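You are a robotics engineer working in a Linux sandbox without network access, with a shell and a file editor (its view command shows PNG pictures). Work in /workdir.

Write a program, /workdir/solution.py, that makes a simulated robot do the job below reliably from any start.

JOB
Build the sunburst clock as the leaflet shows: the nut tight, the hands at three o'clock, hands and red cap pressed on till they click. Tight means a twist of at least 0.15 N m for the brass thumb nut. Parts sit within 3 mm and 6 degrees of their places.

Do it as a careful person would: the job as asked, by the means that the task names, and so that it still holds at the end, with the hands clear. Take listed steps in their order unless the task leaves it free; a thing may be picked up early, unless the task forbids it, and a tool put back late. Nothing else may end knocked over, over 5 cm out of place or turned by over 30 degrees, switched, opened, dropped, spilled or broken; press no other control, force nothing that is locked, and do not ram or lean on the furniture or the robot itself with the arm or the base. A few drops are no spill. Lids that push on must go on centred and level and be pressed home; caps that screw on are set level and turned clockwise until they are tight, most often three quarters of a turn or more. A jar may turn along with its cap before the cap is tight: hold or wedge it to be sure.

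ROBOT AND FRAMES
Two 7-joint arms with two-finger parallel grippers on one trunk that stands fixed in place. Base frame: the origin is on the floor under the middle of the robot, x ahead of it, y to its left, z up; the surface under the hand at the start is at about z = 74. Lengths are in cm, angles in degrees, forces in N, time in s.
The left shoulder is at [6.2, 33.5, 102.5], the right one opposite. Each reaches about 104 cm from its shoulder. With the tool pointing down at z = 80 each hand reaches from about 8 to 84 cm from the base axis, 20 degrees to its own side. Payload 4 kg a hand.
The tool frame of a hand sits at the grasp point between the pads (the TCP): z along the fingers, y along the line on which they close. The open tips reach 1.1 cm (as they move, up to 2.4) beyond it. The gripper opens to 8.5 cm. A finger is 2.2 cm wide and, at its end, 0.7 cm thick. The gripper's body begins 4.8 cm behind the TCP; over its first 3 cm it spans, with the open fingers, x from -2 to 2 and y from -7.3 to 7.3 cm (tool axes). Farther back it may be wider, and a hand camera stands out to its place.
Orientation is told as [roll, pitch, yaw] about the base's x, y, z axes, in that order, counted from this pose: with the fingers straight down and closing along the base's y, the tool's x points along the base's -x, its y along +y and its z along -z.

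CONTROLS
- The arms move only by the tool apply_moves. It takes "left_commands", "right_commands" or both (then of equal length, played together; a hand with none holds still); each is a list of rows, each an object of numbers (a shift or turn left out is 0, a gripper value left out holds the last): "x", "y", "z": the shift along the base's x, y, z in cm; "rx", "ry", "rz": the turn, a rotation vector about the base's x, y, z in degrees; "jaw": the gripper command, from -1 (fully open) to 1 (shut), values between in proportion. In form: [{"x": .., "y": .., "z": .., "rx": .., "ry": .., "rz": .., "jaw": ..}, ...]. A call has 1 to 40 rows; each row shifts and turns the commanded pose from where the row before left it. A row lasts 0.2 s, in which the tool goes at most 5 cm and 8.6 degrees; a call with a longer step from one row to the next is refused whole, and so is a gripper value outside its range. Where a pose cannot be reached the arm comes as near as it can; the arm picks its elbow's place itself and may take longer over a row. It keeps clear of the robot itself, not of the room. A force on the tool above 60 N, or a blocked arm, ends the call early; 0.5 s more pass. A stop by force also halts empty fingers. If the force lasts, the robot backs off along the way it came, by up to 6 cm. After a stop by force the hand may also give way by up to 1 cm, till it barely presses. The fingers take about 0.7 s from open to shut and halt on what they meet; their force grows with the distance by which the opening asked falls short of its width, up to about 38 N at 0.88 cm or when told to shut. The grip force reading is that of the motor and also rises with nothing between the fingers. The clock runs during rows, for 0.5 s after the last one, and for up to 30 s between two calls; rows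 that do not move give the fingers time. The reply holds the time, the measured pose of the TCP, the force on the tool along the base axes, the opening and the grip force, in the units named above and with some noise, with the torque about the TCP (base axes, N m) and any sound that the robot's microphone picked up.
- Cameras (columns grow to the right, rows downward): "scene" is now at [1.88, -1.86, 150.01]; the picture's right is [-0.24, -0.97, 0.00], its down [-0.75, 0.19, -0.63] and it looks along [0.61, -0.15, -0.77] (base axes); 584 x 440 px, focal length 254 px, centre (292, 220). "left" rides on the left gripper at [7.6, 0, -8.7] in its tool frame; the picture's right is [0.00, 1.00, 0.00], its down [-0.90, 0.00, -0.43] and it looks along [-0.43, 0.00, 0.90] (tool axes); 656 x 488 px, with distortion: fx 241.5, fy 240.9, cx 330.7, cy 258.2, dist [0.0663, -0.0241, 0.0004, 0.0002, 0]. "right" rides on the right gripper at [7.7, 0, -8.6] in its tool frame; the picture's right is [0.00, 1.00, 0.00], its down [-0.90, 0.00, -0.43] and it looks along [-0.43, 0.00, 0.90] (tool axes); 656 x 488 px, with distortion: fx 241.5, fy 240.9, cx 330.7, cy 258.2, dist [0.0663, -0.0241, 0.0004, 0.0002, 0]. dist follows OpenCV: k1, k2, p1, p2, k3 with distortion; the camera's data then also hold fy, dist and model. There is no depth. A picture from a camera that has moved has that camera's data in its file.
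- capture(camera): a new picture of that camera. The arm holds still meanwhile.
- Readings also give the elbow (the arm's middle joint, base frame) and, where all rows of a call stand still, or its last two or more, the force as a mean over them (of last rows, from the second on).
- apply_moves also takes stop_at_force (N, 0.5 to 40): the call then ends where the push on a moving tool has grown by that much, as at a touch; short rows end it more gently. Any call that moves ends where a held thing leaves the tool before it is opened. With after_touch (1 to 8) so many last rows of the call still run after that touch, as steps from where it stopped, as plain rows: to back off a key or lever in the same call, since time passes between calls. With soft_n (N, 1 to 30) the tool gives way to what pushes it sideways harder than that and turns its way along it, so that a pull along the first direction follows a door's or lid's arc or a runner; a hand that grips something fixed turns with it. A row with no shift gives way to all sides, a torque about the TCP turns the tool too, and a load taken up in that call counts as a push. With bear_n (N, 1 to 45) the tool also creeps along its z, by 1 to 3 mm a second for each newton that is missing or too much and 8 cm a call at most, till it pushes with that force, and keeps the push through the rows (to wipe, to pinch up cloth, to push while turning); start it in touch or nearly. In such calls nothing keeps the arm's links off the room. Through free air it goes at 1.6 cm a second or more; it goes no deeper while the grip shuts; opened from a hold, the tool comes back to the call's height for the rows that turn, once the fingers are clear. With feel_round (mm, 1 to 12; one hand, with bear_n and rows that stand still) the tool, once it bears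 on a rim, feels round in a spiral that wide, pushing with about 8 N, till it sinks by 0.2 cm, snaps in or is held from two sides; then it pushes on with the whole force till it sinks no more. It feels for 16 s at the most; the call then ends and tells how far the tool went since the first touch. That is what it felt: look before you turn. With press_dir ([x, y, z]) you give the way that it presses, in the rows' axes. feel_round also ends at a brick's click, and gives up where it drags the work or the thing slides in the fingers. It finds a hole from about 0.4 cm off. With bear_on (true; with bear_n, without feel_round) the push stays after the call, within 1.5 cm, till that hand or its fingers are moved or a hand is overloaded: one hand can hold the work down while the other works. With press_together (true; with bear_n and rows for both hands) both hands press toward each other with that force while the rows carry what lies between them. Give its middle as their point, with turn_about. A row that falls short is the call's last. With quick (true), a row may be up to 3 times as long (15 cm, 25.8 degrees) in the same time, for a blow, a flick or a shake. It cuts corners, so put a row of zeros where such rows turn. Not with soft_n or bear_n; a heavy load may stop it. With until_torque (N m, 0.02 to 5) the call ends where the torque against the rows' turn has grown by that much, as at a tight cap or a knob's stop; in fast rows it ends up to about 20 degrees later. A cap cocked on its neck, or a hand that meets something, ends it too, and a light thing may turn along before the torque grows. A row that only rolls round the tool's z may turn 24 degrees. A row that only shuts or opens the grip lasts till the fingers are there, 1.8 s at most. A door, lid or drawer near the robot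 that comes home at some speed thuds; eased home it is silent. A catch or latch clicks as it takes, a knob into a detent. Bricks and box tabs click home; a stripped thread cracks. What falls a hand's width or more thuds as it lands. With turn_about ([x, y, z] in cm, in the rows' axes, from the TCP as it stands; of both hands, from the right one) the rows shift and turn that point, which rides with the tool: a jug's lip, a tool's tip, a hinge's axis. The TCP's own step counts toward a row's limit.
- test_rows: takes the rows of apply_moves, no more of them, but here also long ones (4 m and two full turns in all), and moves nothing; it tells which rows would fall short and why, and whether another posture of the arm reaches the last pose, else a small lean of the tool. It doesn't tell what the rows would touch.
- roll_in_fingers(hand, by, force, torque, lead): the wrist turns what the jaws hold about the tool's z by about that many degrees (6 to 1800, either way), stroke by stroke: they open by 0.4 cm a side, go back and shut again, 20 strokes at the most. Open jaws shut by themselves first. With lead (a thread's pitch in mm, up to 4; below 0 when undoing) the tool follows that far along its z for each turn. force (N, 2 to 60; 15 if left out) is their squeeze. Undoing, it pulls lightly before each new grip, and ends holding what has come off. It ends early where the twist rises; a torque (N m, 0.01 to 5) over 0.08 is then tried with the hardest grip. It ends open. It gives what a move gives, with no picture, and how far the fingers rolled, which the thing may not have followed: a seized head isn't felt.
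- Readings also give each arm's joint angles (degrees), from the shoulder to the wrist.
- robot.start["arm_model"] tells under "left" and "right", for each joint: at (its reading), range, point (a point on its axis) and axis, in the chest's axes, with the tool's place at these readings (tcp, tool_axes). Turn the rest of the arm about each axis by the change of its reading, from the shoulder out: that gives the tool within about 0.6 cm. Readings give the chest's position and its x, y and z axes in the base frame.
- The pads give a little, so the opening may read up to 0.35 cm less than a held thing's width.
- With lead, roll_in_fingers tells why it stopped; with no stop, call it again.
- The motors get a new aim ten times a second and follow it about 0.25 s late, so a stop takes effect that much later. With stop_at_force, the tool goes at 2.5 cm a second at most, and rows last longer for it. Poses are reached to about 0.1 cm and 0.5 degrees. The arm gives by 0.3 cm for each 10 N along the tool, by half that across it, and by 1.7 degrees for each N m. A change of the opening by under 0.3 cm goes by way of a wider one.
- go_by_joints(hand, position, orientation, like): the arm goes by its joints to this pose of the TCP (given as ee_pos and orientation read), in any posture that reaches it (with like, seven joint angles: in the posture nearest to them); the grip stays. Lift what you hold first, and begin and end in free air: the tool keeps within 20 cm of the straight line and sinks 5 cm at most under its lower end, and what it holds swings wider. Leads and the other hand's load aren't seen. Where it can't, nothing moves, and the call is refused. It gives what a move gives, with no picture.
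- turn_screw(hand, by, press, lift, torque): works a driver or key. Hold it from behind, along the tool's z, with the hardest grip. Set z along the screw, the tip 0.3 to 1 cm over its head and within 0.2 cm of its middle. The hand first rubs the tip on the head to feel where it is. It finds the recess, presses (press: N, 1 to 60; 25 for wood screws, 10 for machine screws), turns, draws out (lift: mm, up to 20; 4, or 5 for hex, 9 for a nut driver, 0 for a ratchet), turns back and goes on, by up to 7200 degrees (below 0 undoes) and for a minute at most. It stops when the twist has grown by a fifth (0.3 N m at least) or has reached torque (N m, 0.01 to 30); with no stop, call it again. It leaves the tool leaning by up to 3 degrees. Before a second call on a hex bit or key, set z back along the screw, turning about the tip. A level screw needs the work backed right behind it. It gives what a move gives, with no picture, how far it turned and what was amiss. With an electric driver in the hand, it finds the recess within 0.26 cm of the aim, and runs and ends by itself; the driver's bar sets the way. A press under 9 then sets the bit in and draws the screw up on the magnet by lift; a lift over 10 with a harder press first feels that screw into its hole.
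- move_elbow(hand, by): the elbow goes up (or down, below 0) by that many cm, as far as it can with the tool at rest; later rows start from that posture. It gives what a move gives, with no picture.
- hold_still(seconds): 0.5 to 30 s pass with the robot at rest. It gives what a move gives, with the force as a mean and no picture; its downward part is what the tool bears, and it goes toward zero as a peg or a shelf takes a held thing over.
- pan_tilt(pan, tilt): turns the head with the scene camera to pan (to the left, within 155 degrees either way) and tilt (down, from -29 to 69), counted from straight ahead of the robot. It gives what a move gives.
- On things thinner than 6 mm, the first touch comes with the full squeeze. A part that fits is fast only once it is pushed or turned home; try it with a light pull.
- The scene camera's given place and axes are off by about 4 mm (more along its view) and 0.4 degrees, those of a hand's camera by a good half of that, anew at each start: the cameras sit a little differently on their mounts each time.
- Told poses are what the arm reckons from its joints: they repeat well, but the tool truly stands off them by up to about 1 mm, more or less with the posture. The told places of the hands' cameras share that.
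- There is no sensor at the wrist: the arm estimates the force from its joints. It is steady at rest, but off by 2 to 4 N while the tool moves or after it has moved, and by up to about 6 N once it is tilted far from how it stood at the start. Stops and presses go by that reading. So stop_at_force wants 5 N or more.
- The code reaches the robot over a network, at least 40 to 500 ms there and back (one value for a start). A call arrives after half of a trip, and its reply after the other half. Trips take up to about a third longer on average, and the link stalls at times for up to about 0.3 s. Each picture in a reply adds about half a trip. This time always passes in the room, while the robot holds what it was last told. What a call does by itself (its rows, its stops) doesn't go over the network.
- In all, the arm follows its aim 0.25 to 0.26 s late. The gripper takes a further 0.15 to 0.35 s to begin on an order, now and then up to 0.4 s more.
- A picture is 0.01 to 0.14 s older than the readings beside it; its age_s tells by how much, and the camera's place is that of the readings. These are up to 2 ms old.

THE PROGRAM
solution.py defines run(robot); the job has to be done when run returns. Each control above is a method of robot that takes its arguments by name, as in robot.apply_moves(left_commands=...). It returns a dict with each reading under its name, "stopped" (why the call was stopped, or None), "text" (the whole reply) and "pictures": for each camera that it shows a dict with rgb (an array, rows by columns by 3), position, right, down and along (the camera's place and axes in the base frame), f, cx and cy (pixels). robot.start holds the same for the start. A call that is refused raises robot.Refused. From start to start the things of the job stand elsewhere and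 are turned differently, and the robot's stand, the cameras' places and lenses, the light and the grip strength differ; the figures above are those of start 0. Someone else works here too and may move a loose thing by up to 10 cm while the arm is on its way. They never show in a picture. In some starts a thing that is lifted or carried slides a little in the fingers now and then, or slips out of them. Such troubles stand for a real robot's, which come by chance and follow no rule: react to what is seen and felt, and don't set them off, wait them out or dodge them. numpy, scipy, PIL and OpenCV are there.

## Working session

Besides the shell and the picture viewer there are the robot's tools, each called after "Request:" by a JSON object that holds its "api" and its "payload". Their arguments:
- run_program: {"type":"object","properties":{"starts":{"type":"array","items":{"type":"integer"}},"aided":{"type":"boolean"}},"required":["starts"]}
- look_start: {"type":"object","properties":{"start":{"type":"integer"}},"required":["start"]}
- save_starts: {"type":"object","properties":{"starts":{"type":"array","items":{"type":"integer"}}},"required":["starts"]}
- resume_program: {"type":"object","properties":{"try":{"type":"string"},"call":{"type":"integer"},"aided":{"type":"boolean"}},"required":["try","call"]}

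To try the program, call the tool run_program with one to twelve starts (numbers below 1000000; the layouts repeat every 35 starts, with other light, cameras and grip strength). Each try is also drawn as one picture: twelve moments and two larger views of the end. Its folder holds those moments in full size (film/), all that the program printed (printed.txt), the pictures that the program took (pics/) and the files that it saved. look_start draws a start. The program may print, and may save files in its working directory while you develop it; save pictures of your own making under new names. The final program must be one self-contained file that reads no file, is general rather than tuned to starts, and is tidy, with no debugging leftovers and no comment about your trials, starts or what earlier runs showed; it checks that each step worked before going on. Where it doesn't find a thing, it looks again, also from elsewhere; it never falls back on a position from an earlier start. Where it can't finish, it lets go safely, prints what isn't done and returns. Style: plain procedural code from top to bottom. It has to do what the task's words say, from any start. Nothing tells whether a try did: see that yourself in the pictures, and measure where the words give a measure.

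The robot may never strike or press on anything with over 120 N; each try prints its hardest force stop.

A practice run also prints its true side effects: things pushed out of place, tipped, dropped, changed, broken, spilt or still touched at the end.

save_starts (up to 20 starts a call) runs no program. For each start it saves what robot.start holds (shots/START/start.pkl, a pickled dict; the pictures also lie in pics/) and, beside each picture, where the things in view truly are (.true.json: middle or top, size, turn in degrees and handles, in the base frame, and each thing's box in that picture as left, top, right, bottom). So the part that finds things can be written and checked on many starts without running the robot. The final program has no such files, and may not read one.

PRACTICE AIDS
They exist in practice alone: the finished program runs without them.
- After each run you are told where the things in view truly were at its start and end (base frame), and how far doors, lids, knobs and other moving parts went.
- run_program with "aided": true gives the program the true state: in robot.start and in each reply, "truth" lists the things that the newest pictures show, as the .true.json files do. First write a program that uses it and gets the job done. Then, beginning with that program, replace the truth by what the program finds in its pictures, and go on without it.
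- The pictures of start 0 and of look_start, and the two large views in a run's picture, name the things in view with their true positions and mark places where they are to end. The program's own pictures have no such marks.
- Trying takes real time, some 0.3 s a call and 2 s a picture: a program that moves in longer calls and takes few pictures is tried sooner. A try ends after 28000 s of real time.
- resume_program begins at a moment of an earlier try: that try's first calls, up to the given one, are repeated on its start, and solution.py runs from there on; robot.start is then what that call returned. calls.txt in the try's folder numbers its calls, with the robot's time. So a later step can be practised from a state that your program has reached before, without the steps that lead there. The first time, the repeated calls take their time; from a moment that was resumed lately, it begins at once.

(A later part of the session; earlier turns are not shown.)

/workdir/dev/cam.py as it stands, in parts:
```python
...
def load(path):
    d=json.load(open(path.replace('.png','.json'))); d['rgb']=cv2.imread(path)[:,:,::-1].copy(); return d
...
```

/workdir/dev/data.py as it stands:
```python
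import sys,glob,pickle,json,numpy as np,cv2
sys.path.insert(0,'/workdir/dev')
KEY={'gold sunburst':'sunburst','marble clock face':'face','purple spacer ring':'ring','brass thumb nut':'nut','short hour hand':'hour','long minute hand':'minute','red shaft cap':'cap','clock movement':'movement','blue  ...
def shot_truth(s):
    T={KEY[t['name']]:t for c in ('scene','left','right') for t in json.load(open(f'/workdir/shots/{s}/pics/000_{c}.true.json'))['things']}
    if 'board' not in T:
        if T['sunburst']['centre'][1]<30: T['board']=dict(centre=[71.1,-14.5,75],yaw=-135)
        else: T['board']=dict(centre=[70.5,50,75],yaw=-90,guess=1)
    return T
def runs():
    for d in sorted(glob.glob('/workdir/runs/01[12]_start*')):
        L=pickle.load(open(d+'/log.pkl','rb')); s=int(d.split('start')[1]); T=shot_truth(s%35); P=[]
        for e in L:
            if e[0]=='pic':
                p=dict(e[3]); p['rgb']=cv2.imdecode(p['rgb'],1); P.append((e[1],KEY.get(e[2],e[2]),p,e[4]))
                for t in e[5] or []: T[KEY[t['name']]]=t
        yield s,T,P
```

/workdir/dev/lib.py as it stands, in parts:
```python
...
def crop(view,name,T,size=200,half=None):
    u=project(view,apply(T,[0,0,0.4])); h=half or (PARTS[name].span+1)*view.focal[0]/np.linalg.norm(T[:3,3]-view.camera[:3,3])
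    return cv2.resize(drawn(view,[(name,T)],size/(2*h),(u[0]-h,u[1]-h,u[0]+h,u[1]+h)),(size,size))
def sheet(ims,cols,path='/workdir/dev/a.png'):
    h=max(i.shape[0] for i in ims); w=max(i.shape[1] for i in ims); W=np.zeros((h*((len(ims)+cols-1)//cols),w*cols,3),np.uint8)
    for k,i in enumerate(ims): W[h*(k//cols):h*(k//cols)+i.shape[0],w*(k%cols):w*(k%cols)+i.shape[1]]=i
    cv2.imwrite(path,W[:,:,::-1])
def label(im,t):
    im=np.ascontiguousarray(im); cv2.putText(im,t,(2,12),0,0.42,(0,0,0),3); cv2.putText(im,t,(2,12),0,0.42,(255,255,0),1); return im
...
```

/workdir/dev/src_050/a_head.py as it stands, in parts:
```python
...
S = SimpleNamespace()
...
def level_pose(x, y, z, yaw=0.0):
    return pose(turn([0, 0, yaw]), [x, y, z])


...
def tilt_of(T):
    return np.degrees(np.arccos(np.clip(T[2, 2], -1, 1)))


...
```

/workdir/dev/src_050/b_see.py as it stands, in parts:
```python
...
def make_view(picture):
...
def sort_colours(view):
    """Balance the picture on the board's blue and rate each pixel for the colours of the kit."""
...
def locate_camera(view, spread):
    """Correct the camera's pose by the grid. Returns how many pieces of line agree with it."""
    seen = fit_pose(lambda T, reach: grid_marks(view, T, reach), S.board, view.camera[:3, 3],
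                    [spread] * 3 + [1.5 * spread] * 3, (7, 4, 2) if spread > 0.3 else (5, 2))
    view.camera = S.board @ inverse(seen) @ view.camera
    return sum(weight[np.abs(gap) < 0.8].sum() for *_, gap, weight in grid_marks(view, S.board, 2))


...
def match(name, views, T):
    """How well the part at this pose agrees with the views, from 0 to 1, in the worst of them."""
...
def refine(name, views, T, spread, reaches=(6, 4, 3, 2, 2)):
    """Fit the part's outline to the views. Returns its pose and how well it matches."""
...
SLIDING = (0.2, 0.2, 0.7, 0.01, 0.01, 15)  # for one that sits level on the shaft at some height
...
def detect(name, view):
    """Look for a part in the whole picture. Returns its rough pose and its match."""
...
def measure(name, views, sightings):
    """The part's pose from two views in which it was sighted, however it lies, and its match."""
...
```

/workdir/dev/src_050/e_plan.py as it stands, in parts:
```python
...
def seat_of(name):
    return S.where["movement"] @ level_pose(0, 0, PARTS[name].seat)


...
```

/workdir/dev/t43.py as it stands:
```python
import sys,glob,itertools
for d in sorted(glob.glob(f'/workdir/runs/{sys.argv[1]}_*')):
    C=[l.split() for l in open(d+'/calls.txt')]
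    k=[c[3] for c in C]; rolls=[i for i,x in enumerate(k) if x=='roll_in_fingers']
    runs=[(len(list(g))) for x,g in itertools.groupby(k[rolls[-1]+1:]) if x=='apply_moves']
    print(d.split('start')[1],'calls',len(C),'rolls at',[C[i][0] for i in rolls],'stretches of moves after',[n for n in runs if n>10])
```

Request:
{"api": "run_program", "payload": {"starts": [70012,70013,70014,70015,70016,70017,70018,70019,70020,70021,70022,70023]}}

```text
start 70012: the program ran to its end; ended at 989 s after 391 calls; force stops 0; side effects: none; picture: runs/053_start70012/film.png
truly, at the start (base frame, cm): gold sunburst middle [92.8, 6.2, 75.7], turned 24.0 degrees; marble clock face middle [66.7, -30.8, 75.7], turned -47.0 degrees; purple spacer ring middle [58.5, -13.2, 75.2], turned 68.0 degrees; brass thumb nut middle [54.0, -37.3, 75.2], turned -129.0 degrees; short hour hand middle [61.8, -19.3, 75.2], turned -86.0 degrees; long minute hand middle [48.1, -27.3, 75.2], turned 176.0 degrees; red shaft cap middle [43.6, -25.0, 75.4], turned 124.0 degrees; clock movement middle [72.5, -15.9, 78.3], turned -135.0 degrees; blue project board middle [71.1, -14.5, 75.0], turned -135.0 degrees
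truly, at the end (base frame, cm): gold sunburst middle [72.5, -15.9, 77.3], turned -137.0 degrees; marble clock face middle [72.5, -15.9, 77.8], turned -137.0 degrees; purple spacer ring middle [72.5, -15.9, 77.8], turned 64.0 degrees; brass thumb nut middle [72.5, -16.0, 78.7], turned -146.0 degrees; short hour hand middle [71.5, -16.9, 79.8], turned -137.0 degrees; long minute hand middle [74.0, -17.6, 80.7], turned -136.0 degrees; red shaft cap middle [72.5, -16.0, 81.7], turned 119.0 degrees; clock movement middle [72.5, -16.0, 78.3], turned -135.0 degrees; blue project board middle [71.1, -14.5, 75.0], turned -135.0 degrees; clock leaflet middle [98.0, -33.6, 87.3], turned -124.0 degrees

start 70013: the program ran to its end; ended at 775 s after 309 calls; force stops 0; side effects: none; picture: runs/053_start70013/film.png
truly, at the start (base frame, cm): gold sunburst middle [89.0, 10.0, 75.7], turned 172.0 degrees; marble clock face middle [59.2, -33.5, 75.7], turned -45.0 degrees; purple spacer ring middle [58.0, -49.8, 75.2], turned -107.0 degrees; brass thumb nut middle [42.6, -31.1, 75.2], turned 62.0 degrees; short hour hand middle [54.3, -11.7, 75.2], turned -11.0 degrees; long minute hand middle [45.5, -21.1, 75.2], turned 31.0 degrees; red shaft cap middle [34.0, -32.0, 75.4], turned -127.0 degrees; clock leaflet middle [90.8, -41.5, 87.3], turned -135.0 degrees; blue project board middle [71.1, -14.5, 75.0], turned -135.0 degrees; clock movement middle [72.5, -15.9, 78.3], turned -135.0 degrees
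truly, at the end (base frame, cm): gold sunburst middle [72.5, -15.9, 77.3], turned -137.0 degrees; marble clock face middle [72.5, -15.9, 77.8], turned -137.0 degrees; purple spacer ring middle [72.5, -15.9, 77.8], turned -110.0 degrees; brass thumb nut middle [72.5, -15.9, 78.7], turned 38.0 degrees; short hour hand middle [71.5, -16.9, 79.8], turned -136.0 degrees; long minute hand middle [74.1, -17.6, 80.7], turned -136.0 degrees; red shaft cap middle [72.5, -15.9, 81.7], turned -126.0 degrees; clock movement middle [72.5, -15.9, 78.3], turned -135.0 degrees; blue project board middle [71.1, -14.5, 75.0], turned -135.0 degrees; clock leaflet middle [90.8, -41.5, 87.3], turned -135.0 degrees

start 70014: the program ran to its end; ended at 719 s after 255 calls; force stops 0; side effects: none; picture: runs/053_start70014/film.png
truly, at the start (base frame, cm): gold sunburst middle [63.2, 62.5, 75.7], turned -156.0 degrees; marble clock face middle [67.3, 21.3, 75.7], turned 46.0 degrees; purple spacer ring middle [49.9, -0.1, 75.2], turned -150.0 degrees; brass thumb nut middle [62.6, 6.5, 75.2], turned -41.0 degrees; short hour hand middle [46.6, 30.2, 75.2], turned 104.0 degrees; long minute hand middle [47.6, 17.4, 75.2], turned -29.0 degrees; red shaft cap middle [50.8, 9.0, 75.4], turned -95.0 degrees; blue project board middle [60.5, 40.0, 75.0], turned -90.0 degrees; clock movement middle [62.5, 40.0, 78.3], turned -90.0 degrees
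truly, at the end (base frame, cm): gold sunburst middle [62.5, 40.0, 77.3], turned -92.0 degrees; marble clock face middle [62.6, 40.0, 77.8], turned -92.0 degrees; purple spacer ring middle [62.6, 40.0, 77.8], turned -153.0 degrees; brass thumb nut middle [62.5, 40.0, 78.7], turned -66.0 degrees; short hour hand middle [62.5, 38.6, 79.8], turned -91.0 degrees; long minute hand middle [64.8, 40.0, 80.7], turned -91.0 degrees; red shaft cap middle [62.5, 40.0, 81.7], turned -96.0 degrees; blue project board middle [60.5, 40.0, 75.0], turned -90.0 degrees; clock leaflet middle [93.2, 45.7, 87.3], turned -98.0 degrees

start 70015: the program ran to its end; ended at 751 s after 296 calls; force stops 0; side effects: none; picture: runs/053_start70015/film.png
truly, at the start (base frame, cm): gold sunburst middle [86.7, 3.1, 75.7], turned -8.0 degrees; marble clock face middle [60.8, -34.7, 75.7], turned -120.0 degrees; purple spacer ring middle [48.5, -20.8, 75.2], turned 61.0 degrees; brass thumb nut middle [46.8, -41.9, 75.2], turned -173.0 degrees; short hour hand middle [64.2, -17.0, 75.2], turned 51.0 degrees; long minute hand middle [50.0, -28.4, 75.2], turned -65.0 degrees; red shaft cap middle [38.5, -26.0, 75.4], turned -162.0 degrees; clock movement middle [72.5, -15.9, 78.3], turned -135.0 degrees; blue project board middle [71.1, -14.5, 75.0], turned -135.0 degrees
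truly, at the end (base frame, cm): gold sunburst middle [72.5, -16.1, 77.3], turned -136.0 degrees; marble clock face middle [72.5, -16.0, 77.8], turned -136.0 degrees; purple spacer ring middle [72.5, -16.1, 77.8], turned 56.0 degrees; brass thumb nut middle [72.5, -16.0, 78.7], turned 166.0 degrees; short hour hand middle [71.5, -17.0, 79.8], turned -136.0 degrees; long minute hand middle [74.0, -17.6, 80.7], turned -136.0 degrees; red shaft cap middle [72.5, -16.0, 81.7], turned -163.0 degrees; clock movement middle [72.5, -16.0, 78.3], turned -135.0 degrees; blue project board middle [71.1, -14.5, 75.0], turned -135.0 degrees; clock leaflet middle [97.7, -33.9, 87.3], turned -134.0 degrees

start 70016: the program ran to its end; ended at 793 s after 278 calls; force stops 0; side effects: none; picture: runs/053_start70016/film.png
truly, at the start (base frame, cm): gold sunburst middle [66.0, 80.9, 75.7], turned -74.0 degrees; marble clock face middle [73.2, 36.0, 75.7], turned -135.0 degrees; purple spacer ring middle [70.0, 10.4, 75.2], turned 121.0 degrees; brass thumb nut middle [61.9, 15.3, 75.2], turned -172.0 degrees; short hour hand middle [55.4, 30.1, 75.2], turned -62.0 degrees; long minute hand middle [52.5, 19.0, 75.2], turned -108.0 degrees; red shaft cap middle [54.1, 11.3, 75.4], turned -105.0 degrees; blue project board middle [65.5, 50.0, 75.0], turned -90.0 degrees; clock movement middle [67.5, 50.0, 78.3], turned -90.0 degrees
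truly, at the end (base frame, cm): gold sunburst middle [67.5, 50.0, 77.3], turned -91.0 degrees; marble clock face middle [67.5, 50.0, 77.8], turned -91.0 degrees; purple spacer ring middle [67.5, 50.0, 77.8], turned 118.0 degrees; brass thumb nut middle [67.5, 50.0, 78.7], turned 167.0 degrees; short hour hand middle [67.5, 48.6, 79.8], turned -91.0 degrees; long minute hand middle [69.8, 50.0, 80.7], turned -91.0 degrees; red shaft cap middle [67.5, 50.0, 81.7], turned -105.0 degrees; blue project board middle [65.5, 50.0, 75.0], turned -90.0 degrees; clock leaflet middle [97.4, 54.9, 87.3], turned -95.0 degrees

start 70017: the program ran to its end; ended at 796 s after 310 calls; force stops 0; side effects: none; picture: runs/053_start70017/film.png
truly, at the start (base frame, cm): gold sunburst middle [61.2, 62.2, 75.7], turned 115.0 degrees; marble clock face middle [69.5, 21.4, 75.7], turned 107.0 degrees; purple spacer ring middle [76.5, 2.3, 75.2], turned 159.0 degrees; brass thumb nut middle [59.2, 8.0, 75.2], turned -58.0 degrees; short hour hand middle [50.6, 26.8, 75.2], turned -93.0 degrees; long minute hand middle [44.9, 16.0, 75.2], turned 159.0 degrees; red shaft cap middle [54.6, 0.4, 75.4], turned 119.0 degrees; clock movement middle [62.5, 40.0, 78.3], turned -90.0 degrees; blue project board middle [60.5, 40.0, 75.0], turned -90.0 degrees
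truly, at the end (base frame, cm): gold sunburst middle [62.5, 40.0, 77.3], turned -91.0 degrees; marble clock face middle [62.5, 40.0, 77.8], turned -91.0 degrees; purple spacer ring middle [62.5, 40.0, 77.8], turned 160.0 degrees; brass thumb nut middle [62.5, 39.9, 78.7], turned -83.0 degrees; short hour hand middle [62.5, 38.5, 79.8], turned -91.0 degrees; long minute hand middle [64.8, 39.9, 80.7], turned -91.0 degrees; red shaft cap middle [62.5, 39.9, 81.7], turned 119.0 degrees; blue project board middle [60.5, 40.0, 75.0], turned -90.0 degrees; clock leaflet middle [91.6, 39.0, 87.3], turned -84.0 degrees

start 70018: the program ran to its end; ended at 895 s after 377 calls; force stops 0; side effects: none; picture: runs/053_start70018/film.png
truly, at the start (base frame, cm): gold sunburst middle [92.8, 4.5, 75.7], turned 20.0 degrees; marble clock face middle [60.8, -34.6, 75.7], turned -120.0 degrees; purple spacer ring middle [44.2, -47.6, 75.1], turned -24.0 degrees; brass thumb nut middle [52.9, -44.3, 75.2], turned 0.0 degrees; short hour hand middle [58.5, -15.6, 75.2], turned 115.0 degrees; long minute hand middle [44.5, -27.8, 75.2], turned 59.0 degrees; red shaft cap middle [37.4, -33.3, 75.4], turned -18.0 degrees; blue project board middle [71.1, -14.5, 75.0], turned -135.0 degrees; clock movement middle [72.5, -15.9, 78.3], turned -135.0 degrees
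truly, at the end (base frame, cm): gold sunburst middle [72.5, -15.9, 77.3], turned -138.0 degrees; marble clock face middle [72.5, -15.9, 77.8], turned -138.0 degrees; purple spacer ring middle [72.5, -16.0, 77.8], turned -27.0 degrees; brass thumb nut middle [72.5, -15.9, 78.7], turned -22.0 degrees; short hour hand middle [71.4, -16.9, 79.8], turned -137.0 degrees; long minute hand middle [74.0, -17.5, 80.7], turned -136.0 degrees; red shaft cap middle [72.5, -15.9, 81.7], turned -21.0 degrees; clock movement middle [72.5, -15.9, 78.3], turned -135.0 degrees; blue project board middle [71.1, -14.5, 75.0], turned -135.0 degrees; clock leaflet middle [91.6, -39.4, 87.3], turned -128.0 degrees

start 70019: the program ran to its end; ended at 986 s after 354 calls; force stops 0; side effects: none; picture: runs/053_start70019/film.png
truly, at the start (base frame, cm): gold sunburst middle [62.1, 75.6, 75.7], turned 107.0 degrees; marble clock face middle [65.9, 34.1, 75.7], turned -124.0 degrees; purple spacer ring middle [63.9, 5.7, 74.4], turned 11.0 degrees; brass thumb nut middle [68.9, 16.4, 75.2], turned -65.0 degrees; short hour hand middle [50.5, 32.8, 75.2], turned -179.0 degrees; long minute hand middle [51.7, 24.6, 75.2], turned -145.0 degrees; red shaft cap middle [58.9, 6.7, 74.6], turned 54.0 degrees; clock movement middle [67.5, 50.0, 78.3], turned -90.0 degrees; blue project board middle [65.5, 50.0, 75.0], turned -90.0 degrees
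truly, at the end (base frame, cm): gold sunburst middle [67.5, 50.0, 77.3], turned -90.0 degrees; marble clock face middle [67.5, 50.0, 77.8], turned -91.0 degrees; purple spacer ring middle [67.5, 50.0, 77.8], turned -38.0 degrees; brass thumb nut middle [67.5, 50.0, 78.7], turned -80.0 degrees; short hour hand middle [67.5, 48.6, 79.8], turned -91.0 degrees; long minute hand middle [69.8, 50.0, 80.7], turned -91.0 degrees; red shaft cap middle [67.5, 50.0, 81.7], turned 46.0 degrees; blue project board middle [65.5, 50.0, 75.0], turned -90.0 degrees; clock leaflet middle [95.9, 54.8, 87.3], turned -96.0 degrees

start 70020: the program ran to its end; ended at 863 s after 337 calls; force stops 0; side effects: none; picture: runs/053_start70020/film.png
truly, at the start (base frame, cm): gold sunburst middle [62.4, 80.3, 75.7], turned -2.0 degrees; marble clock face middle [72.6, 42.3, 75.7], turned -61.0 degrees; purple spacer ring middle [60.6, 18.9, 75.2], turned 44.0 degrees; short hour hand middle [59.8, 33.0, 75.2], turned 93.0 degrees; long minute hand middle [59.1, 26.5, 75.2], turned -91.0 degrees; red shaft cap middle [57.5, 14.3, 75.4], turned 94.0 degrees; blue project board middle [65.5, 55.0, 75.0], turned -90.0 degrees; clock movement middle [67.5, 55.0, 78.3], turned -90.0 degrees
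truly, at the end (base frame, cm): gold sunburst middle [67.5, 55.1, 77.3], turned -93.0 degrees; marble clock face middle [67.5, 55.1, 77.8], turned -93.0 degrees; purple spacer ring middle [67.5, 55.0, 77.8], turned 38.0 degrees; brass thumb nut middle [67.5, 55.0, 78.7], turned 85.0 degrees; short hour hand middle [67.5, 53.6, 79.8], turned -93.0 degrees; long minute hand middle [69.8, 54.9, 80.7], turned -92.0 degrees; red shaft cap middle [67.5, 55.0, 81.7], turned 92.0 degrees; blue project board middle [65.5, 55.0, 75.0], turned -90.0 degrees; clock leaflet middle [98.0, 56.7, 87.3], turned -96.0 degrees

start 70021: the program ran to its end; ended at 853 s after 350 calls; force stops 0; side effects: none; picture: runs/053_start70021/film.png
truly, at the start (base frame, cm): gold sunburst middle [95.0, 9.5, 75.7], turned 14.0 degrees; marble clock face middle [63.1, -32.0, 75.7], turned -180.0 degrees; purple spacer ring middle [32.3, -37.0, 74.8], turned -28.0 degrees; brass thumb nut middle [52.2, -41.6, 75.2], turned -23.0 degrees; short hour hand middle [50.9, -13.5, 75.2], turned 127.0 degrees; long minute hand middle [45.3, -20.2, 75.2], turned 146.0 degrees; red shaft cap middle [41.1, -37.4, 75.4], turned -47.0 degrees
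truly, at the end (base frame, cm): gold sunburst middle [72.5, -15.8, 77.3], turned -137.0 degrees; marble clock face middle [72.5, -15.9, 77.8], turned -137.0 degrees; purple spacer ring middle [72.5, -15.9, 77.8], turned -34.0 degrees; brass thumb nut middle [72.5, -15.9, 78.7], turned -46.0 degrees; short hour hand middle [71.5, -16.9, 79.8], turned -137.0 degrees; long minute hand middle [74.0, -17.6, 80.7], turned -138.0 degrees; red shaft cap middle [72.5, -15.9, 81.7], turned -49.0 degrees; blue project board middle [71.1, -14.5, 75.0], turned -135.0 degrees; clock leaflet middle [89.4, -40.7, 87.3], turned -137.0 degrees

start 70022: the program ran to its end; ended at 811 s after 320 calls; force stops 0; side effects: none; picture: runs/053_start70022/film.png
truly, at the start (base frame, cm): gold sunburst middle [62.3, 60.1, 75.7], turned -36.0 degrees; marble clock face middle [69.2, 23.6, 75.7], turned 0.0 degrees; purple spacer ring middle [73.5, -4.6, 74.4], turned 161.0 degrees; brass thumb nut middle [67.2, 7.2, 75.2], turned -156.0 degrees; short hour hand middle [47.8, 28.9, 75.2], turned -179.0 degrees; long minute hand middle [49.5, 7.9, 75.2], turned 127.0 degrees; red shaft cap middle [57.0, 3.4, 75.4], turned -122.0 degrees; clock movement middle [62.5, 40.0, 78.3], turned -90.0 degrees; blue project board middle [60.5, 40.0, 75.0], turned -90.0 degrees
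truly, at the end (base frame, cm): gold sunburst middle [62.5, 40.1, 77.3], turned -91.0 degrees; marble clock face middle [62.5, 40.0, 77.8], turned -91.0 degrees; purple spacer ring middle [62.5, 40.0, 77.8], turned 156.0 degrees; brass thumb nut middle [62.5, 40.0, 78.7], turned -176.0 degrees; short hour hand middle [62.5, 38.6, 79.8], turned -90.0 degrees; long minute hand middle [64.8, 40.0, 80.7], turned -91.0 degrees; red shaft cap middle [62.5, 40.0, 81.7], turned -122.0 degrees; blue project board middle [60.5, 40.0, 75.0], turned -90.0 degrees; clock leaflet middle [90.1, 35.8, 87.3], turned -91.0 degrees

start 70023: the program ran to its end; ended at 849 s after 334 calls; force stops 0; side effects: none; picture: runs/053_start70023/film.png
truly, at the start (base frame, cm): gold sunburst middle [84.9, 4.8, 75.7], turned 98.0 degrees; marble clock face middle [60.0, -29.9, 75.7], turned 125.0 degrees; purple spacer ring middle [52.5, -48.5, 75.2], turned 113.0 degrees; brass thumb nut middle [38.7, -40.8, 75.2], turned -69.0 degrees; short hour hand middle [53.8, -14.9, 75.2], turned -95.0 degrees; long minute hand middle [40.6, -26.9, 75.2], turned -159.0 degrees; red shaft cap middle [34.7, -27.8, 75.4], turned -79.0 degrees; blue project board middle [71.1, -14.5, 75.0], turned -135.0 degrees; clock movement middle [72.5, -15.9, 78.3], turned -135.0 degrees
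truly, at the end (base frame, cm): gold sunburst middle [72.4, -16.0, 77.3], turned -137.0 degrees; marble clock face middle [72.4, -16.0, 77.8], turned -137.0 degrees; purple spacer ring middle [72.5, -16.0, 77.8], turned 110.0 degrees; brass thumb nut middle [72.4, -15.9, 78.7], turned -94.0 degrees; short hour hand middle [71.4, -16.9, 79.8], turned -137.0 degrees; long minute hand middle [74.0, -17.6, 80.7], turned -136.0 degrees; red shaft cap middle [72.4, -15.9, 81.7], turned -80.0 degrees; clock movement middle [72.4, -15.9, 78.3], turned -135.0 degrees; blue project board middle [71.1, -14.5, 75.0], turned -135.0 degrees; clock leaflet middle [95.4, -34.5, 87.3], turned -144.0 degrees
```

Request:
{"api": "run_program", "payload": {"starts": [70024,70025,70026,70027,70028,70029,70030,70031,70032,70033,70034]}}

```text
start 70024: the program ran to its end; ended at 1342 s after 611 calls; force stops 0; side effects: none; picture: runs/054_start70024/film.png
truly, at the start (base frame, cm): gold sunburst middle [98.7, 5.1, 75.7], turned -134.0 degrees; marble clock face middle [65.5, -29.5, 75.7], turned -77.0 degrees; purple spacer ring middle [45.1, -35.9, 75.2], turned 22.0 degrees; brass thumb nut middle [43.7, -50.4, 74.4], turned -161.0 degrees; short hour hand middle [48.6, -16.8, 75.2], turned -9.0 degrees; long minute hand middle [49.2, -25.8, 75.2], turned -164.0 degrees; red shaft cap middle [46.7, -30.9, 75.4], turned 133.0 degrees; blue project board middle [71.1, -14.5, 75.0], turned -135.0 degrees; clock movement middle [72.5, -15.9, 78.3], turned -135.0 degrees
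truly, at the end (base frame, cm): gold sunburst middle [72.5, -16.0, 77.3], turned -136.0 degrees; marble clock face middle [72.5, -16.0, 77.8], turned -136.0 degrees; purple spacer ring middle [72.5, -16.0, 77.8], turned 18.0 degrees; brass thumb nut middle [72.5, -16.0, 78.7], turned 177.0 degrees; short hour hand middle [71.5, -17.0, 79.8], turned -137.0 degrees; long minute hand middle [74.0, -17.6, 80.7], turned -136.0 degrees; red shaft cap middle [72.5, -16.0, 81.7], turned 132.0 degrees; clock movement middle [72.5, -16.0, 78.3], turned -135.0 degrees; blue project board middle [71.1, -14.5, 75.0], turned -135.0 degrees; clock leaflet middle [100.0, -28.0, 87.3], turned -140.0 degrees

start 70025: the program ran to its end; ended at 835 s after 342 calls; force stops 0; side effects: none; picture: runs/054_start70025/film.png
truly, at the start (base frame, cm): gold sunburst middle [60.9, 76.2, 75.7], turned -57.0 degrees; marble clock face middle [83.4, 10.7, 75.5], turned -95.0 degrees; purple spacer ring middle [50.3, 9.4, 75.2], turned -173.0 degrees; brass thumb nut middle [63.4, 5.9, 75.2], turned 162.0 degrees; short hour hand middle [51.5, 28.1, 75.2], turned 47.0 degrees; long minute hand middle [57.7, 19.5, 75.2], turned -90.0 degrees; red shaft cap middle [58.8, 4.7, 75.4], turned -69.0 degrees; blue project board middle [65.5, 45.0, 75.0], turned -90.0 degrees; clock movement middle [67.5, 45.0, 78.3], turned -90.0 degrees
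truly, at the end (base frame, cm): gold sunburst middle [67.6, 45.0, 77.3], turned -92.0 degrees; marble clock face middle [67.5, 45.0, 77.8], turned -92.0 degrees; purple spacer ring middle [67.5, 45.0, 77.8], turned -177.0 degrees; brass thumb nut middle [67.5, 45.0, 78.7], turned 140.0 degrees; short hour hand middle [67.5, 43.6, 79.8], turned -92.0 degrees; long minute hand middle [69.8, 45.0, 80.7], turned -91.0 degrees; red shaft cap middle [67.5, 45.0, 81.7], turned -71.0 degrees; blue project board middle [65.5, 45.0, 75.0], turned -90.0 degrees; clock leaflet middle [98.1, 47.7, 87.3], turned -85.0 degrees

start 70026: the program ran to its end; ended at 969 s after 361 calls; force stops 0; side effects: none; picture: runs/054_start70026/film.png
truly, at the start (base frame, cm): gold sunburst middle [62.7, 61.0, 75.7], turned 59.0 degrees; marble clock face middle [68.8, 23.4, 75.7], turned -139.0 degrees; purple spacer ring middle [54.6, -2.8, 74.9], turned 113.0 degrees; brass thumb nut middle [70.4, -2.9, 74.9], turned -50.0 degrees; short hour hand middle [55.7, 16.9, 75.2], turned 90.0 degrees; long minute hand middle [51.0, 13.2, 75.2], turned 37.0 degrees; red shaft cap middle [51.5, 3.5, 75.4], turned 43.0 degrees; clock movement middle [62.5, 40.0, 78.3], turned -90.0 degrees; blue project board middle [60.5, 40.0, 75.0], turned -90.0 degrees
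truly, at the end (base frame, cm): gold sunburst middle [62.4, 40.1, 77.3], turned -92.0 degrees; marble clock face middle [62.4, 40.1, 77.8], turned -92.0 degrees; purple spacer ring middle [62.5, 40.1, 77.8], turned 107.0 degrees; brass thumb nut middle [62.5, 40.0, 78.7], turned -75.0 degrees; short hour hand middle [62.5, 38.6, 79.8], turned -91.0 degrees; long minute hand middle [64.7, 40.0, 80.7], turned -90.0 degrees; red shaft cap middle [62.5, 40.0, 81.7], turned 41.0 degrees; blue project board middle [60.5, 40.0, 75.0], turned -90.0 degrees; clock leaflet middle [89.8, 34.3, 87.3], turned -91.0 degrees

start 70027: the program ran to its end; ended at 734 s after 275 calls; force stops 0; side effects: none; picture: runs/054_start70027/film.png
truly, at the start (base frame, cm): gold sunburst middle [94.5, 7.9, 75.7], turned -42.0 degrees; marble clock face middle [57.6, -32.4, 75.7], turned -125.0 degrees; purple spacer ring middle [55.1, -47.9, 75.2], turned 54.0 degrees; brass thumb nut middle [49.6, -43.4, 75.2], turned 12.0 degrees; short hour hand middle [49.2, -15.9, 75.2], turned 48.0 degrees; long minute hand middle [47.8, -26.1, 75.2], turned 121.0 degrees; red shaft cap middle [39.4, -33.2, 75.4], turned -45.0 degrees; blue project board middle [71.1, -14.5, 75.0], turned -135.0 degrees; clock movement middle [72.5, -15.9, 78.3], turned -135.0 degrees
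truly, at the end (base frame, cm): gold sunburst middle [72.4, -15.9, 77.3], turned -136.0 degrees; marble clock face middle [72.4, -15.9, 77.8], turned -136.0 degrees; purple spacer ring middle [72.5, -16.0, 77.8], turned 51.0 degrees; brass thumb nut middle [72.5, -15.9, 78.7], turned -13.0 degrees; short hour hand middle [71.5, -16.9, 79.8], turned -136.0 degrees; long minute hand middle [74.0, -17.6, 80.7], turned -137.0 degrees; red shaft cap middle [72.5, -15.9, 81.7], turned -47.0 degrees; clock movement middle [72.5, -15.9, 78.3], turned -135.0 degrees; blue project board middle [71.1, -14.5, 75.0], turned -135.0 degrees; clock leaflet middle [94.5, -33.5, 87.3], turned -138.0 degrees

start 70028: the program ran to its end; ended at 970 s after 368 calls; force stops 0; side effects: none; picture: runs/054_start70028/film.png
truly, at the start (base frame, cm): gold sunburst middle [74.8, 67.8, 75.7], turned -99.0 degrees; marble clock face middle [77.2, 31.4, 75.7], turned 8.0 degrees; purple spacer ring middle [65.6, 37.2, 75.2], turned 72.0 degrees; brass thumb nut middle [67.9, 12.0, 75.2], turned -125.0 degrees; long minute hand middle [54.5, 19.8, 75.2], turned 179.0 degrees; red shaft cap middle [61.1, 4.0, 75.4], turned 24.0 degrees; blue project board middle [70.5, 45.0, 75.0], turned -90.0 degrees
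truly, at the end (base frame, cm): gold sunburst middle [72.5, 45.1, 77.3], turned -92.0 degrees; marble clock face middle [72.5, 45.1, 77.8], turned -92.0 degrees; purple spacer ring middle [72.6, 45.1, 77.8], turned 68.0 degrees; brass thumb nut middle [72.5, 45.1, 78.7], turned -143.0 degrees; short hour hand middle [72.5, 43.7, 79.8], turned -91.0 degrees; long minute hand middle [74.8, 45.0, 80.7], turned -91.0 degrees; red shaft cap middle [72.5, 45.1, 81.7], turned 15.0 degrees; blue project board middle [70.5, 45.0, 75.0], turned -90.0 degrees; clock leaflet middle [101.3, 51.9, 87.3], turned -88.0 degrees

start 70029: the program ran to its end; ended at 868 s after 357 calls; force stops 0; side effects: none; picture: runs/054_start70029/film.png
truly, at the start (base frame, cm): gold sunburst middle [85.5, 0.1, 75.7], turned -144.0 degrees; marble clock face middle [65.5, -28.3, 75.7], turned 134.0 degrees; purple spacer ring middle [36.5, -42.5, 74.4], turned -172.0 degrees; brass thumb nut middle [48.6, -37.4, 75.2], turned -90.0 degrees; short hour hand middle [59.0, -13.6, 75.2], turned -125.0 degrees; long minute hand middle [47.8, -27.8, 75.2], turned -91.0 degrees; red shaft cap middle [39.0, -25.2, 75.4], turned 149.0 degrees; clock movement middle [72.5, -15.9, 78.3], turned -135.0 degrees; blue project board middle [71.1, -14.5, 75.0], turned -135.0 degrees; clock leaflet middle [87.9, -42.7, 87.3], turned -133.0 degrees
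truly, at the end (base frame, cm): gold sunburst middle [72.5, -16.0, 77.3], turned -137.0 degrees; marble clock face middle [72.5, -16.0, 77.8], turned -137.0 degrees; purple spacer ring middle [72.5, -16.0, 77.8], turned 86.0 degrees; brass thumb nut middle [72.5, -16.0, 78.7], turned -107.0 degrees; short hour hand middle [71.5, -16.9, 79.8], turned -136.0 degrees; long minute hand middle [74.0, -17.6, 80.7], turned -136.0 degrees; red shaft cap middle [72.5, -16.0, 81.7], turned 148.0 degrees; clock movement middle [72.5, -16.0, 78.3], turned -135.0 degrees; blue project board middle [71.1, -14.5, 75.0], turned -135.0 degrees; clock leaflet middle [87.9, -42.7, 87.3], turned -133.0 degrees

start 70030: the program ran to its end; ended at 774 s after 284 calls; force stops 0; side effects: none; picture: runs/054_start70030/film.png
truly, at the start (base frame, cm): gold sunburst middle [66.0, 56.4, 75.7], turned 4.0 degrees; marble clock face middle [70.5, 14.5, 75.7], turned 79.0 degrees; purple spacer ring middle [73.6, -2.5, 75.0], turned -46.0 degrees; brass thumb nut middle [55.6, -0.8, 75.2], turned -125.0 degrees; short hour hand middle [50.8, 23.3, 75.2], turned 5.0 degrees; long minute hand middle [54.4, 14.5, 75.2], turned -149.0 degrees; red shaft cap middle [50.9, 2.5, 75.4], turned 19.0 degrees; clock movement middle [62.5, 40.0, 78.3], turned -90.0 degrees; blue project board middle [60.5, 40.0, 75.0], turned -90.0 degrees; clock leaflet middle [91.4, 50.4, 87.3], turned -87.0 degrees
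truly, at the end (base frame, cm): gold sunburst middle [62.5, 40.0, 77.3], turned -90.0 degrees; marble clock face middle [62.5, 40.0, 77.8], turned -90.0 degrees; purple spacer ring middle [62.5, 40.1, 77.8], turned -55.0 degrees; brass thumb nut middle [62.5, 40.0, 78.7], turned -146.0 degrees; short hour hand middle [62.5, 38.6, 79.8], turned -90.0 degrees; long minute hand middle [64.8, 40.0, 80.7], turned -90.0 degrees; red shaft cap middle [62.5, 40.0, 81.7], turned 19.0 degrees; blue project board middle [60.5, 40.0, 75.0], turned -90.0 degrees; clock leaflet middle [91.4, 50.4, 87.3], turned -87.0 degrees

start 70031: the program ran to its end; ended at 821 s after 357 calls; force stops 0; side effects: none; picture: runs/054_start70031/film.png
truly, at the start (base frame, cm): gold sunburst middle [66.9, 70.1, 75.7], turned 57.0 degrees; marble clock face middle [71.5, 36.2, 75.7], turned 13.0 degrees; purple spacer ring middle [75.7, 21.2, 75.2], turned 127.0 degrees; brass thumb nut middle [64.0, 22.9, 75.2], turned -141.0 degrees; short hour hand middle [50.2, 37.3, 75.2], turned -112.0 degrees; long minute hand middle [51.0, 26.6, 75.2], turned 149.0 degrees; red shaft cap middle [53.6, 9.9, 75.4], turned -145.0 degrees; clock movement middle [67.5, 50.0, 78.3], turned -90.0 degrees; blue project board middle [65.5, 50.0, 75.0], turned -90.0 degrees
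truly, at the end (base frame, cm): gold sunburst middle [67.5, 50.0, 77.3], turned -93.0 degrees; marble clock face middle [67.6, 50.1, 77.8], turned -93.0 degrees; purple spacer ring middle [67.6, 50.1, 77.8], turned 118.0 degrees; brass thumb nut middle [67.5, 50.0, 78.7], turned -154.0 degrees; short hour hand middle [67.5, 48.6, 79.8], turned -91.0 degrees; long minute hand middle [69.8, 50.0, 80.7], turned -91.0 degrees; red shaft cap middle [67.5, 50.0, 81.7], turned -146.0 degrees; blue project board middle [65.5, 50.0, 75.0], turned -90.0 degrees; clock leaflet middle [96.1, 52.0, 87.3], turned -85.0 degrees

start 70032: the program ran to its end; ended at 752 s after 305 calls; force stops 0; side effects: none; picture: runs/054_start70032/film.png
truly, at the start (base frame, cm): gold sunburst middle [62.3, 71.6, 75.7], turned 137.0 degrees; marble clock face middle [72.4, 38.2, 75.7], turned -167.0 degrees; purple spacer ring middle [81.6, 24.8, 75.2], turned 85.0 degrees; brass thumb nut middle [63.1, 15.8, 75.2], turned 44.0 degrees; short hour hand middle [49.8, 38.2, 75.2], turned -54.0 degrees; long minute hand middle [57.1, 28.1, 75.2], turned -179.0 degrees; red shaft cap middle [52.6, 16.8, 75.4], turned -65.0 degrees; clock movement middle [67.5, 50.0, 78.3], turned -90.0 degrees; blue project board middle [65.5, 50.0, 75.0], turned -90.0 degrees
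truly, at the end (base frame, cm): gold sunburst middle [67.5, 50.0, 77.3], turned -91.0 degrees; marble clock face middle [67.5, 50.0, 77.8], turned -91.0 degrees; purple spacer ring middle [67.6, 50.0, 77.8], turned 81.0 degrees; brass thumb nut middle [67.5, 50.0, 78.7], turned 19.0 degrees; short hour hand middle [67.5, 48.6, 79.8], turned -91.0 degrees; long minute hand middle [69.8, 50.0, 80.7], turned -91.0 degrees; red shaft cap middle [67.5, 50.0, 81.7], turned -66.0 degrees; blue project board middle [65.5, 50.0, 75.0], turned -90.0 degrees; clock leaflet middle [97.0, 55.5, 87.3], turned -89.0 degrees

start 70033: the program ran to its end; ended at 825 s after 308 calls; force stops 0; side effects: none; picture: runs/054_start70033/film.png
truly, at the start (base frame, cm): gold sunburst middle [60.4, 69.1, 75.7], turned 18.0 degrees; marble clock face middle [68.8, 26.5, 75.7], turned 108.0 degrees; purple spacer ring middle [64.7, -4.5, 74.4], turned -105.0 degrees; brass thumb nut middle [71.4, 8.2, 75.2], turned 173.0 degrees; short hour hand middle [54.2, 26.2, 75.2], turned -27.0 degrees; long minute hand middle [46.3, 10.9, 75.2], turned 45.0 degrees; red shaft cap middle [56.6, 3.6, 75.4], turned 138.0 degrees; clock movement middle [62.5, 40.0, 78.3], turned -90.0 degrees; blue project board middle [60.5, 40.0, 75.0], turned -90.0 degrees; clock leaflet middle [92.6, 37.9, 87.3], turned -98.0 degrees
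truly, at the end (base frame, cm): gold sunburst middle [62.5, 40.1, 77.3], turned -91.0 degrees; marble clock face middle [62.4, 40.1, 77.8], turned -91.0 degrees; purple spacer ring middle [62.5, 40.1, 77.8], turned -138.0 degrees; brass thumb nut middle [62.5, 40.0, 78.7], turned 149.0 degrees; short hour hand middle [62.5, 38.6, 79.8], turned -90.0 degrees; long minute hand middle [64.7, 40.0, 80.7], turned -91.0 degrees; red shaft cap middle [62.5, 40.0, 81.7], turned 138.0 degrees; blue project board middle [60.5, 40.0, 75.0], turned -90.0 degrees; clock leaflet middle [92.6, 37.9, 87.3], turned -98.0 degrees

start 70034: the program ran to its end; ended at 720 s after 255 calls; force stops 0; side effects: none; picture: runs/054_start70034/film.png
truly, at the start (base frame, cm): gold sunburst middle [82.0, 2.6, 75.7], turned -58.0 degrees; marble clock face middle [60.8, -34.7, 75.7], turned -120.0 degrees; purple spacer ring middle [58.8, -49.9, 75.2], turned 86.0 degrees; brass thumb nut middle [44.2, -35.7, 75.2], turned -155.0 degrees; short hour hand middle [53.5, -21.5, 75.2], turned -135.0 degrees; long minute hand middle [49.4, -19.2, 75.2], turned -28.0 degrees; red shaft cap middle [48.3, -26.0, 75.4], turned 53.0 degrees; blue project board middle [71.1, -14.5, 75.0], turned -135.0 degrees; clock movement middle [72.5, -15.9, 78.3], turned -135.0 degrees
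truly, at the end (base frame, cm): gold sunburst middle [72.5, -16.0, 77.3], turned -137.0 degrees; marble clock face middle [72.5, -15.9, 77.8], turned -137.0 degrees; purple spacer ring middle [72.5, -16.0, 77.8], turned 83.0 degrees; brass thumb nut middle [72.5, -16.0, 78.7], turned 178.0 degrees; short hour hand middle [71.5, -16.9, 79.8], turned -137.0 degrees; long minute hand middle [74.0, -17.6, 80.7], turned -137.0 degrees; red shaft cap middle [72.5, -16.0, 81.7], turned 52.0 degrees; clock movement middle [72.5, -16.0, 78.3], turned -135.0 degrees; blue project board middle [71.1, -14.5, 75.0], turned -135.0 degrees; clock leaflet middle [95.2, -35.8, 87.3], turned -124.0 degrees
```

```bash
cd /workdir && cat runs/05[134]_*/printed.txt | wc -c; python3 dev/t43.py 053;  python3 dev/t43.py 054; ls runs/054_start70024/pics | grep -c true; cat > dev/t44.py <<'P'
import itertools,sys
C=[l.split() for l in open(f'/workdir/runs/{sys.argv[1]}/calls.txt')]
print(' '.join('%s%s:%d'%(x[0],g[0][0],len(g)) for x,g in ((x,list(g)) for x,g in itertools.groupby(C,key=lambda c:c[3])) if x!='capture'))
P
python3 dev/t44.py 054_start70024; cat runs/054_start70024/pics/010_*.json | head -c 600
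```

```text
0
70012 calls 391 rolls at ['199', '201', '203', '205'] stretches of moves after [89]
70013 calls 309 rolls at ['130', '132', '134', '136'] stretches of moves after [59]
70014 calls 255 rolls at ['125', '127', '129', '131'] stretches of moves after [26]
70015 calls 296 rolls at ['156', '158', '160', '162'] stretches of moves after [32]
70016 calls 278 rolls at ['144', '146', '148', '150'] stretches of moves after [32]
70017 calls 310 rolls at ['149', '151', '153', '155'] stretches of moves after [56]
70018 calls 377 rolls at ['181', '183', '185', '187'] stretches of moves after [89]
70019 calls 354 rolls at ['158', '160', '162', '164'] stretches of moves after [89]
70020 calls 337 rolls at ['142', '144', '146', '148'] stretches of moves after [89]
70021 calls 350 rolls at ['187', '189', '191', '193'] stretches of moves after [59]
70022 calls 320 rolls at ['168', '170', '172', '174'] stretches of moves after [38]
70023 calls 334 rolls at ['185', '187', '189', '191'] stretches of moves after [29]
70024 calls 611 rolls at ['151', '153', '155', '157'] stretches of moves after [74, 73]
70025 calls 342 rolls at ['154', '156', '158', '160'] stretches of moves after [74]
70026 calls 361 rolls at ['207', '209', '211', '213'] stretches of moves after [50]
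70027 calls 275 rolls at ['136', '138', '140', '142'] stretches of moves after [35]
70028 calls 368 rolls at ['171', '173', '175', '177'] stretches of moves after [89]
70029 calls 357 rolls at ['165', '167', '169', '171'] stretches of moves after [89]
70030 calls 284 rolls at ['159', '161', '163', '165'] stretches of moves after [23]
70031 calls 357 rolls at ['163', '165', '167', '169'] stretches of moves after [89]
70032 calls 305 rolls at ['163', '165', '167', '169'] stretches of moves after [35]
70033 calls 308 rolls at ['151', '153', '155', '157'] stretches of moves after [41]
70034 calls 255 rolls at ['121', '123', '125', '127'] stretches of moves after [29]
0
g1:2 p3:1 a5:2 a8:2 a11:2 a14:2 a17:2 a20:2 a23:2 a26:2 a29:2 a32:4 a37:2 a40:3 a44:2 a47:2 a50:2 a53:2 a56:2 a59:2 a62:1 a64:2 a67:1 a69:6 a76:2 a79:3 a83:2 a86:2 a89:2 a92:1 a94:2 a97:6 a104:2 a107:2 a110:2 a113:2 a116:2 a119:1 a121:1 a123:6 a130:2 a133:2 a136:2 a139:2 a142:2 a145:1 a147:4 r151:1 a152:1 r153:1 a154:1 r155:1 a156:1 r157:1 a158:74 a233:2 a236:2 a239:2 a242:2 a245:2 a248:8 a257:2 a260:2 a263:2 a266:8 a275:2 a278:2 a281:2 a284:8 a293:2 a296:2 a299:2 a302:8 a311:2 a314:2 a317:2 a320:8 a329:2 a332:2 a335:2 a338:8 a347:2 a350:2 a353:2 a356:8 a365:2 a368:2 a371:2 a374:8 a383:2 a386:2 a389:2 a392:8 a401:2 a404:2 a407:2 a410:8 a419:2 a422:2 a425:2 a428:73 a502:2 a505:2 a508:2 a511:2 a514:2 a517:2 a520:2 a523:1 a525:2 a528:6 a535:2 a538:2 a541:2 a544:2 a547:2 a550:5 a556:2 a559:2 a562:2 a565:1 a567:2 a570:6 a577:2 a580:2 a583:2 a586:2 a589:2 a592:1 a594:6 a601:2 a604:2 a607:2 a610:2
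{"position": [68.47, -21.65, 97.51], "right": [-0.9739, 0.227, 0.0022], "down": [0.2058, 0.8787, 0.4309], "along": [0.0959, 0.4201, -0.9024], "f": 241.5, "cx": 330.7, "cy": 258.2, "fy": 240.9, "dist": [0.0663, -0.0241, 0.0004, 0.0002, 0], "model": "radial", "age_s": 0.027}
```

```bash
cd /workdir/dev && cat lib.py | head -60; cat > t45.py <<'P'
from lib import *
run='054_start70024'
calls=[l.split() for l in open(f'/workdir/runs/{run}/calls.txt')]; caps=[int(c[0]) for c in calls if c[3]=='capture']
files=sorted([f[:-5] for f in glob.glob(f'/workdir/runs/{run}/pics/*.json') if not f.endswith('.true.json') and '/000_' not in f],key=lambda f:int(f.split('/')[-1].split('_')[0])); m=dict(zip(caps,files))
S.board=level_pose(71.086,-14.486,74.8,-135); S.where={'movement':level_pose(72.5,-15.95,74.8,-135)}; S.done=['sunburst','face','ring']; S.troubles=0
def get(c):
    d=json.load(open(m[c]+'.json')); d['rgb']=cv2.imread(m[c]+'.png')[:,:,::-1]; w=make_view(d); sort_colours(w); locate_camera(w,0.4); locate_camera(w,0.12); return w
ims=[]
for cs in ((235,238),(241,244),(259,262),(421,424),(504,507)):
    ws=[get(c) for c in cs]; seat=seat_of('nut'); T,q=refine('nut',ws,seat,SLIDING)
    print(cs,(T-seat)[:3,3].round(2),round(q,2),[round(match('nut',[w],T),2) for w in ws]); ims+=[label(crop(w,'nut',T,200),'%d'%c) for w,c in zip(ws,cs)]
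    S.where['nut']=seat; d=[detect('nut',w) for w in ws]; print('   detect',[((x[0]-seat)[:3,3].round(2),round(x[1],2)) for x in d])
    T,q=measure('nut',ws,[x[0] for x in d]); print('   measure',(T-seat)[:3,3].round(2),round(tilt_of(T)),round(q,2))
sheet(ims,4)
P
python3 t45.py
```

```text
import glob
_ns={}
src=''.join(open(f).read() for f in sorted(glob.glob('/workdir/dev/src/[a-y]_*.py')))
exec(compile(src,'/workdir/dev/all.py','exec'),globals()); open('/workdir/dev/all.py','w').write(src)
from data import *
def true_pose(name,t):
    T=level_pose(*t['centre'][:2],t['centre'][2]-{'sunburst':.85,'face':.85,'movement':3.5}.get(name,PARTS[name].height/2),t['yaw'])
    return T@level_pose(*{'hour':(-1.4,0),'minute':(0,-2.25)}.get(name,(0,0)),0)
def board_pose(t):
    c=t['centre'][:2]
    if t['yaw']==-135: c=[71.086,-14.486]
    return level_pose(*c,74.8,t['yaw'])
def drawn(view,items,zoom=1,box=None):
    im=np.clip(view.rgb,0,255).astype(np.uint8)
    x0,y0,x1,y1=box or (0,0,im.shape[1],im.shape[0])
    im=cv2.warpAffine(im,np.array([[zoom,0,-x0*zoom],[0,zoom,-y0*zoom]],float),(int((x1-x0)*zoom),int((y1-y0)*zoom)),flags=cv2.INTER_CUBIC)
    for name,T in items:
        for v,P,n,g,w in edge_marks([view],PARTS[name].shapes,T,2):
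            u=project(view,P)
            for a,b,ww in zip(u,u+n*g[:,None],w):
                cv2.circle(im,tuple(np.round((a-[x0,y0])*zoom).astype(int).tolist()),1 if zoom>1.5 else 0,(0,255,0) if ww>0.5 else (255,255,0) if ww>0.2 else (255,0,0),-1)
    return im[::-1,::-1]
def crop(view,name,T,size=200,half=None):
    u=project(view,apply(T,[0,0,0.4])); h=half or (PARTS[name].span+1)*view.focal[0]/np.linalg.norm(T[:3,3]-view.camera[:3,3])
    return cv2.resize(drawn(view,[(name,T)],size/(2*h),(u[0]-h,u[1]-h,u[0]+h,u[1]+h)),(size,size))
def sheet(ims,cols,path='/workdir/dev/a.png'):
    h=max(i.shape[0] for i in ims); w=max(i.shape[1] for i in ims); W=np.zeros((h*((len(ims)+cols-1)//cols),w*cols,3),np.uint8)
    for k,i in enumerate(ims): W[h*(k//cols):h*(k//cols)+i.shape[0],w*(k%cols):w*(k%cols)+i.shape[1]]=i
    cv2.imwrite(path,W[:,:,::-1])
def label(im,t):
    im=np.ascontiguousarray(im); cv2.putText(im,t,(2,12),0,0.42,(0,0,0),3); cv2.putText(im,t,(2,12),0,0.42,(255,255,0),1); return im
import pickle, json
def load_run(run):
    V=pickle.load(open(f'/workdir/runs/{run}/views.pkl','rb'))
    calls=[l.split() for l in open(f'/workdir/runs/{run}/calls.txt')]
    caps=[int(c[0]) for c in calls if c[3]=='capture']
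    files=sorted([f[:-5] for f in glob.glob(f'/workdir/runs/{run}/pics/*.json') if not f.endswith('.true.json') and '/000_' not in f],key=lambda f:int(f.split('/')[-1].split('_')[0]))
    assert len(caps)==len(files),(len(caps),len(files))
    m=dict(zip(caps,files))
    for v in V: v['file']=m[v['call']]
    return V
def view_of(run,v):
    S.board=v['board']; S.where=dict(v['where']); S.done=list(v['done']); S.load=v['load']; S.hold=v['hold']
    d=json.load(open(v['file']+'.json')); d['rgb']=cv2.imread(v['file']+'.png')[:,:,::-1]
    w=make_view(d); w.told=w.camera; w.camera=v['camera'].copy(); w.tool=v['tool'].copy(); w.width=v['width']; sort_colours(w)
    return w
S.troubles=0
(235, 238) [-0.04  0.02  0.15] 0.58 [np.float64(0.58), np.float64(0.77)]
   detect [(array([-0.17,  0.15, -0.  ]), np.float64(0.71)), (array([-0.06, -0.1 , -0.  ]), np.float64(0.84))]
   measure [-0.04  0.03  0.2 ] 0 0.59
(241, 244) [-0.01  0.03 -0.01] 0.6 [np.float64(0.6), np.float64(0.62)]
   detect [(array([-0.18,  0.13, -0.  ]), np.float64(0.69)), (array([-0.01,  0.02, -0.  ]), np.float64(0.64))]
   measure [-0.02  0.03 -0.01] 0 0.6
(259, 262) [ 0. -0. -0.] 0.55 [np.float64(0.61), np.float64(0.55)]
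   detect [(array([-0.15,  0.09, -0.  ]), np.float64(0.71)), (array([-0.18, -0.21, -0.  ]), np.float64(0.55))]
   measure [-0.01 -0.01 -0.  ] 0 0.55
(421, 424) [0.04 0.02 0.02] 0.62 [np.float64(0.62), np.float64(0.69)]
   detect [(array([-0.12,  0.11, -0.  ]), np.float64(0.74)), (array([ 0.02, -0.01, -0.  ]), np.float64(0.66))]
   measure [0.04 0.02 0.03] 0 0.62
(504, 507) [-0.02  0.02  0.26] 0.64 [np.float64(0.64), np.float64(0.85)]
   detect [(array([-0.16,  0.14, -0.  ]), np.float64(0.74)), (array([-0.05, -0.07, -0.  ]), np.float64(0.91))]
   measure [-0.03  0.02  0.25] 0 0.64
```

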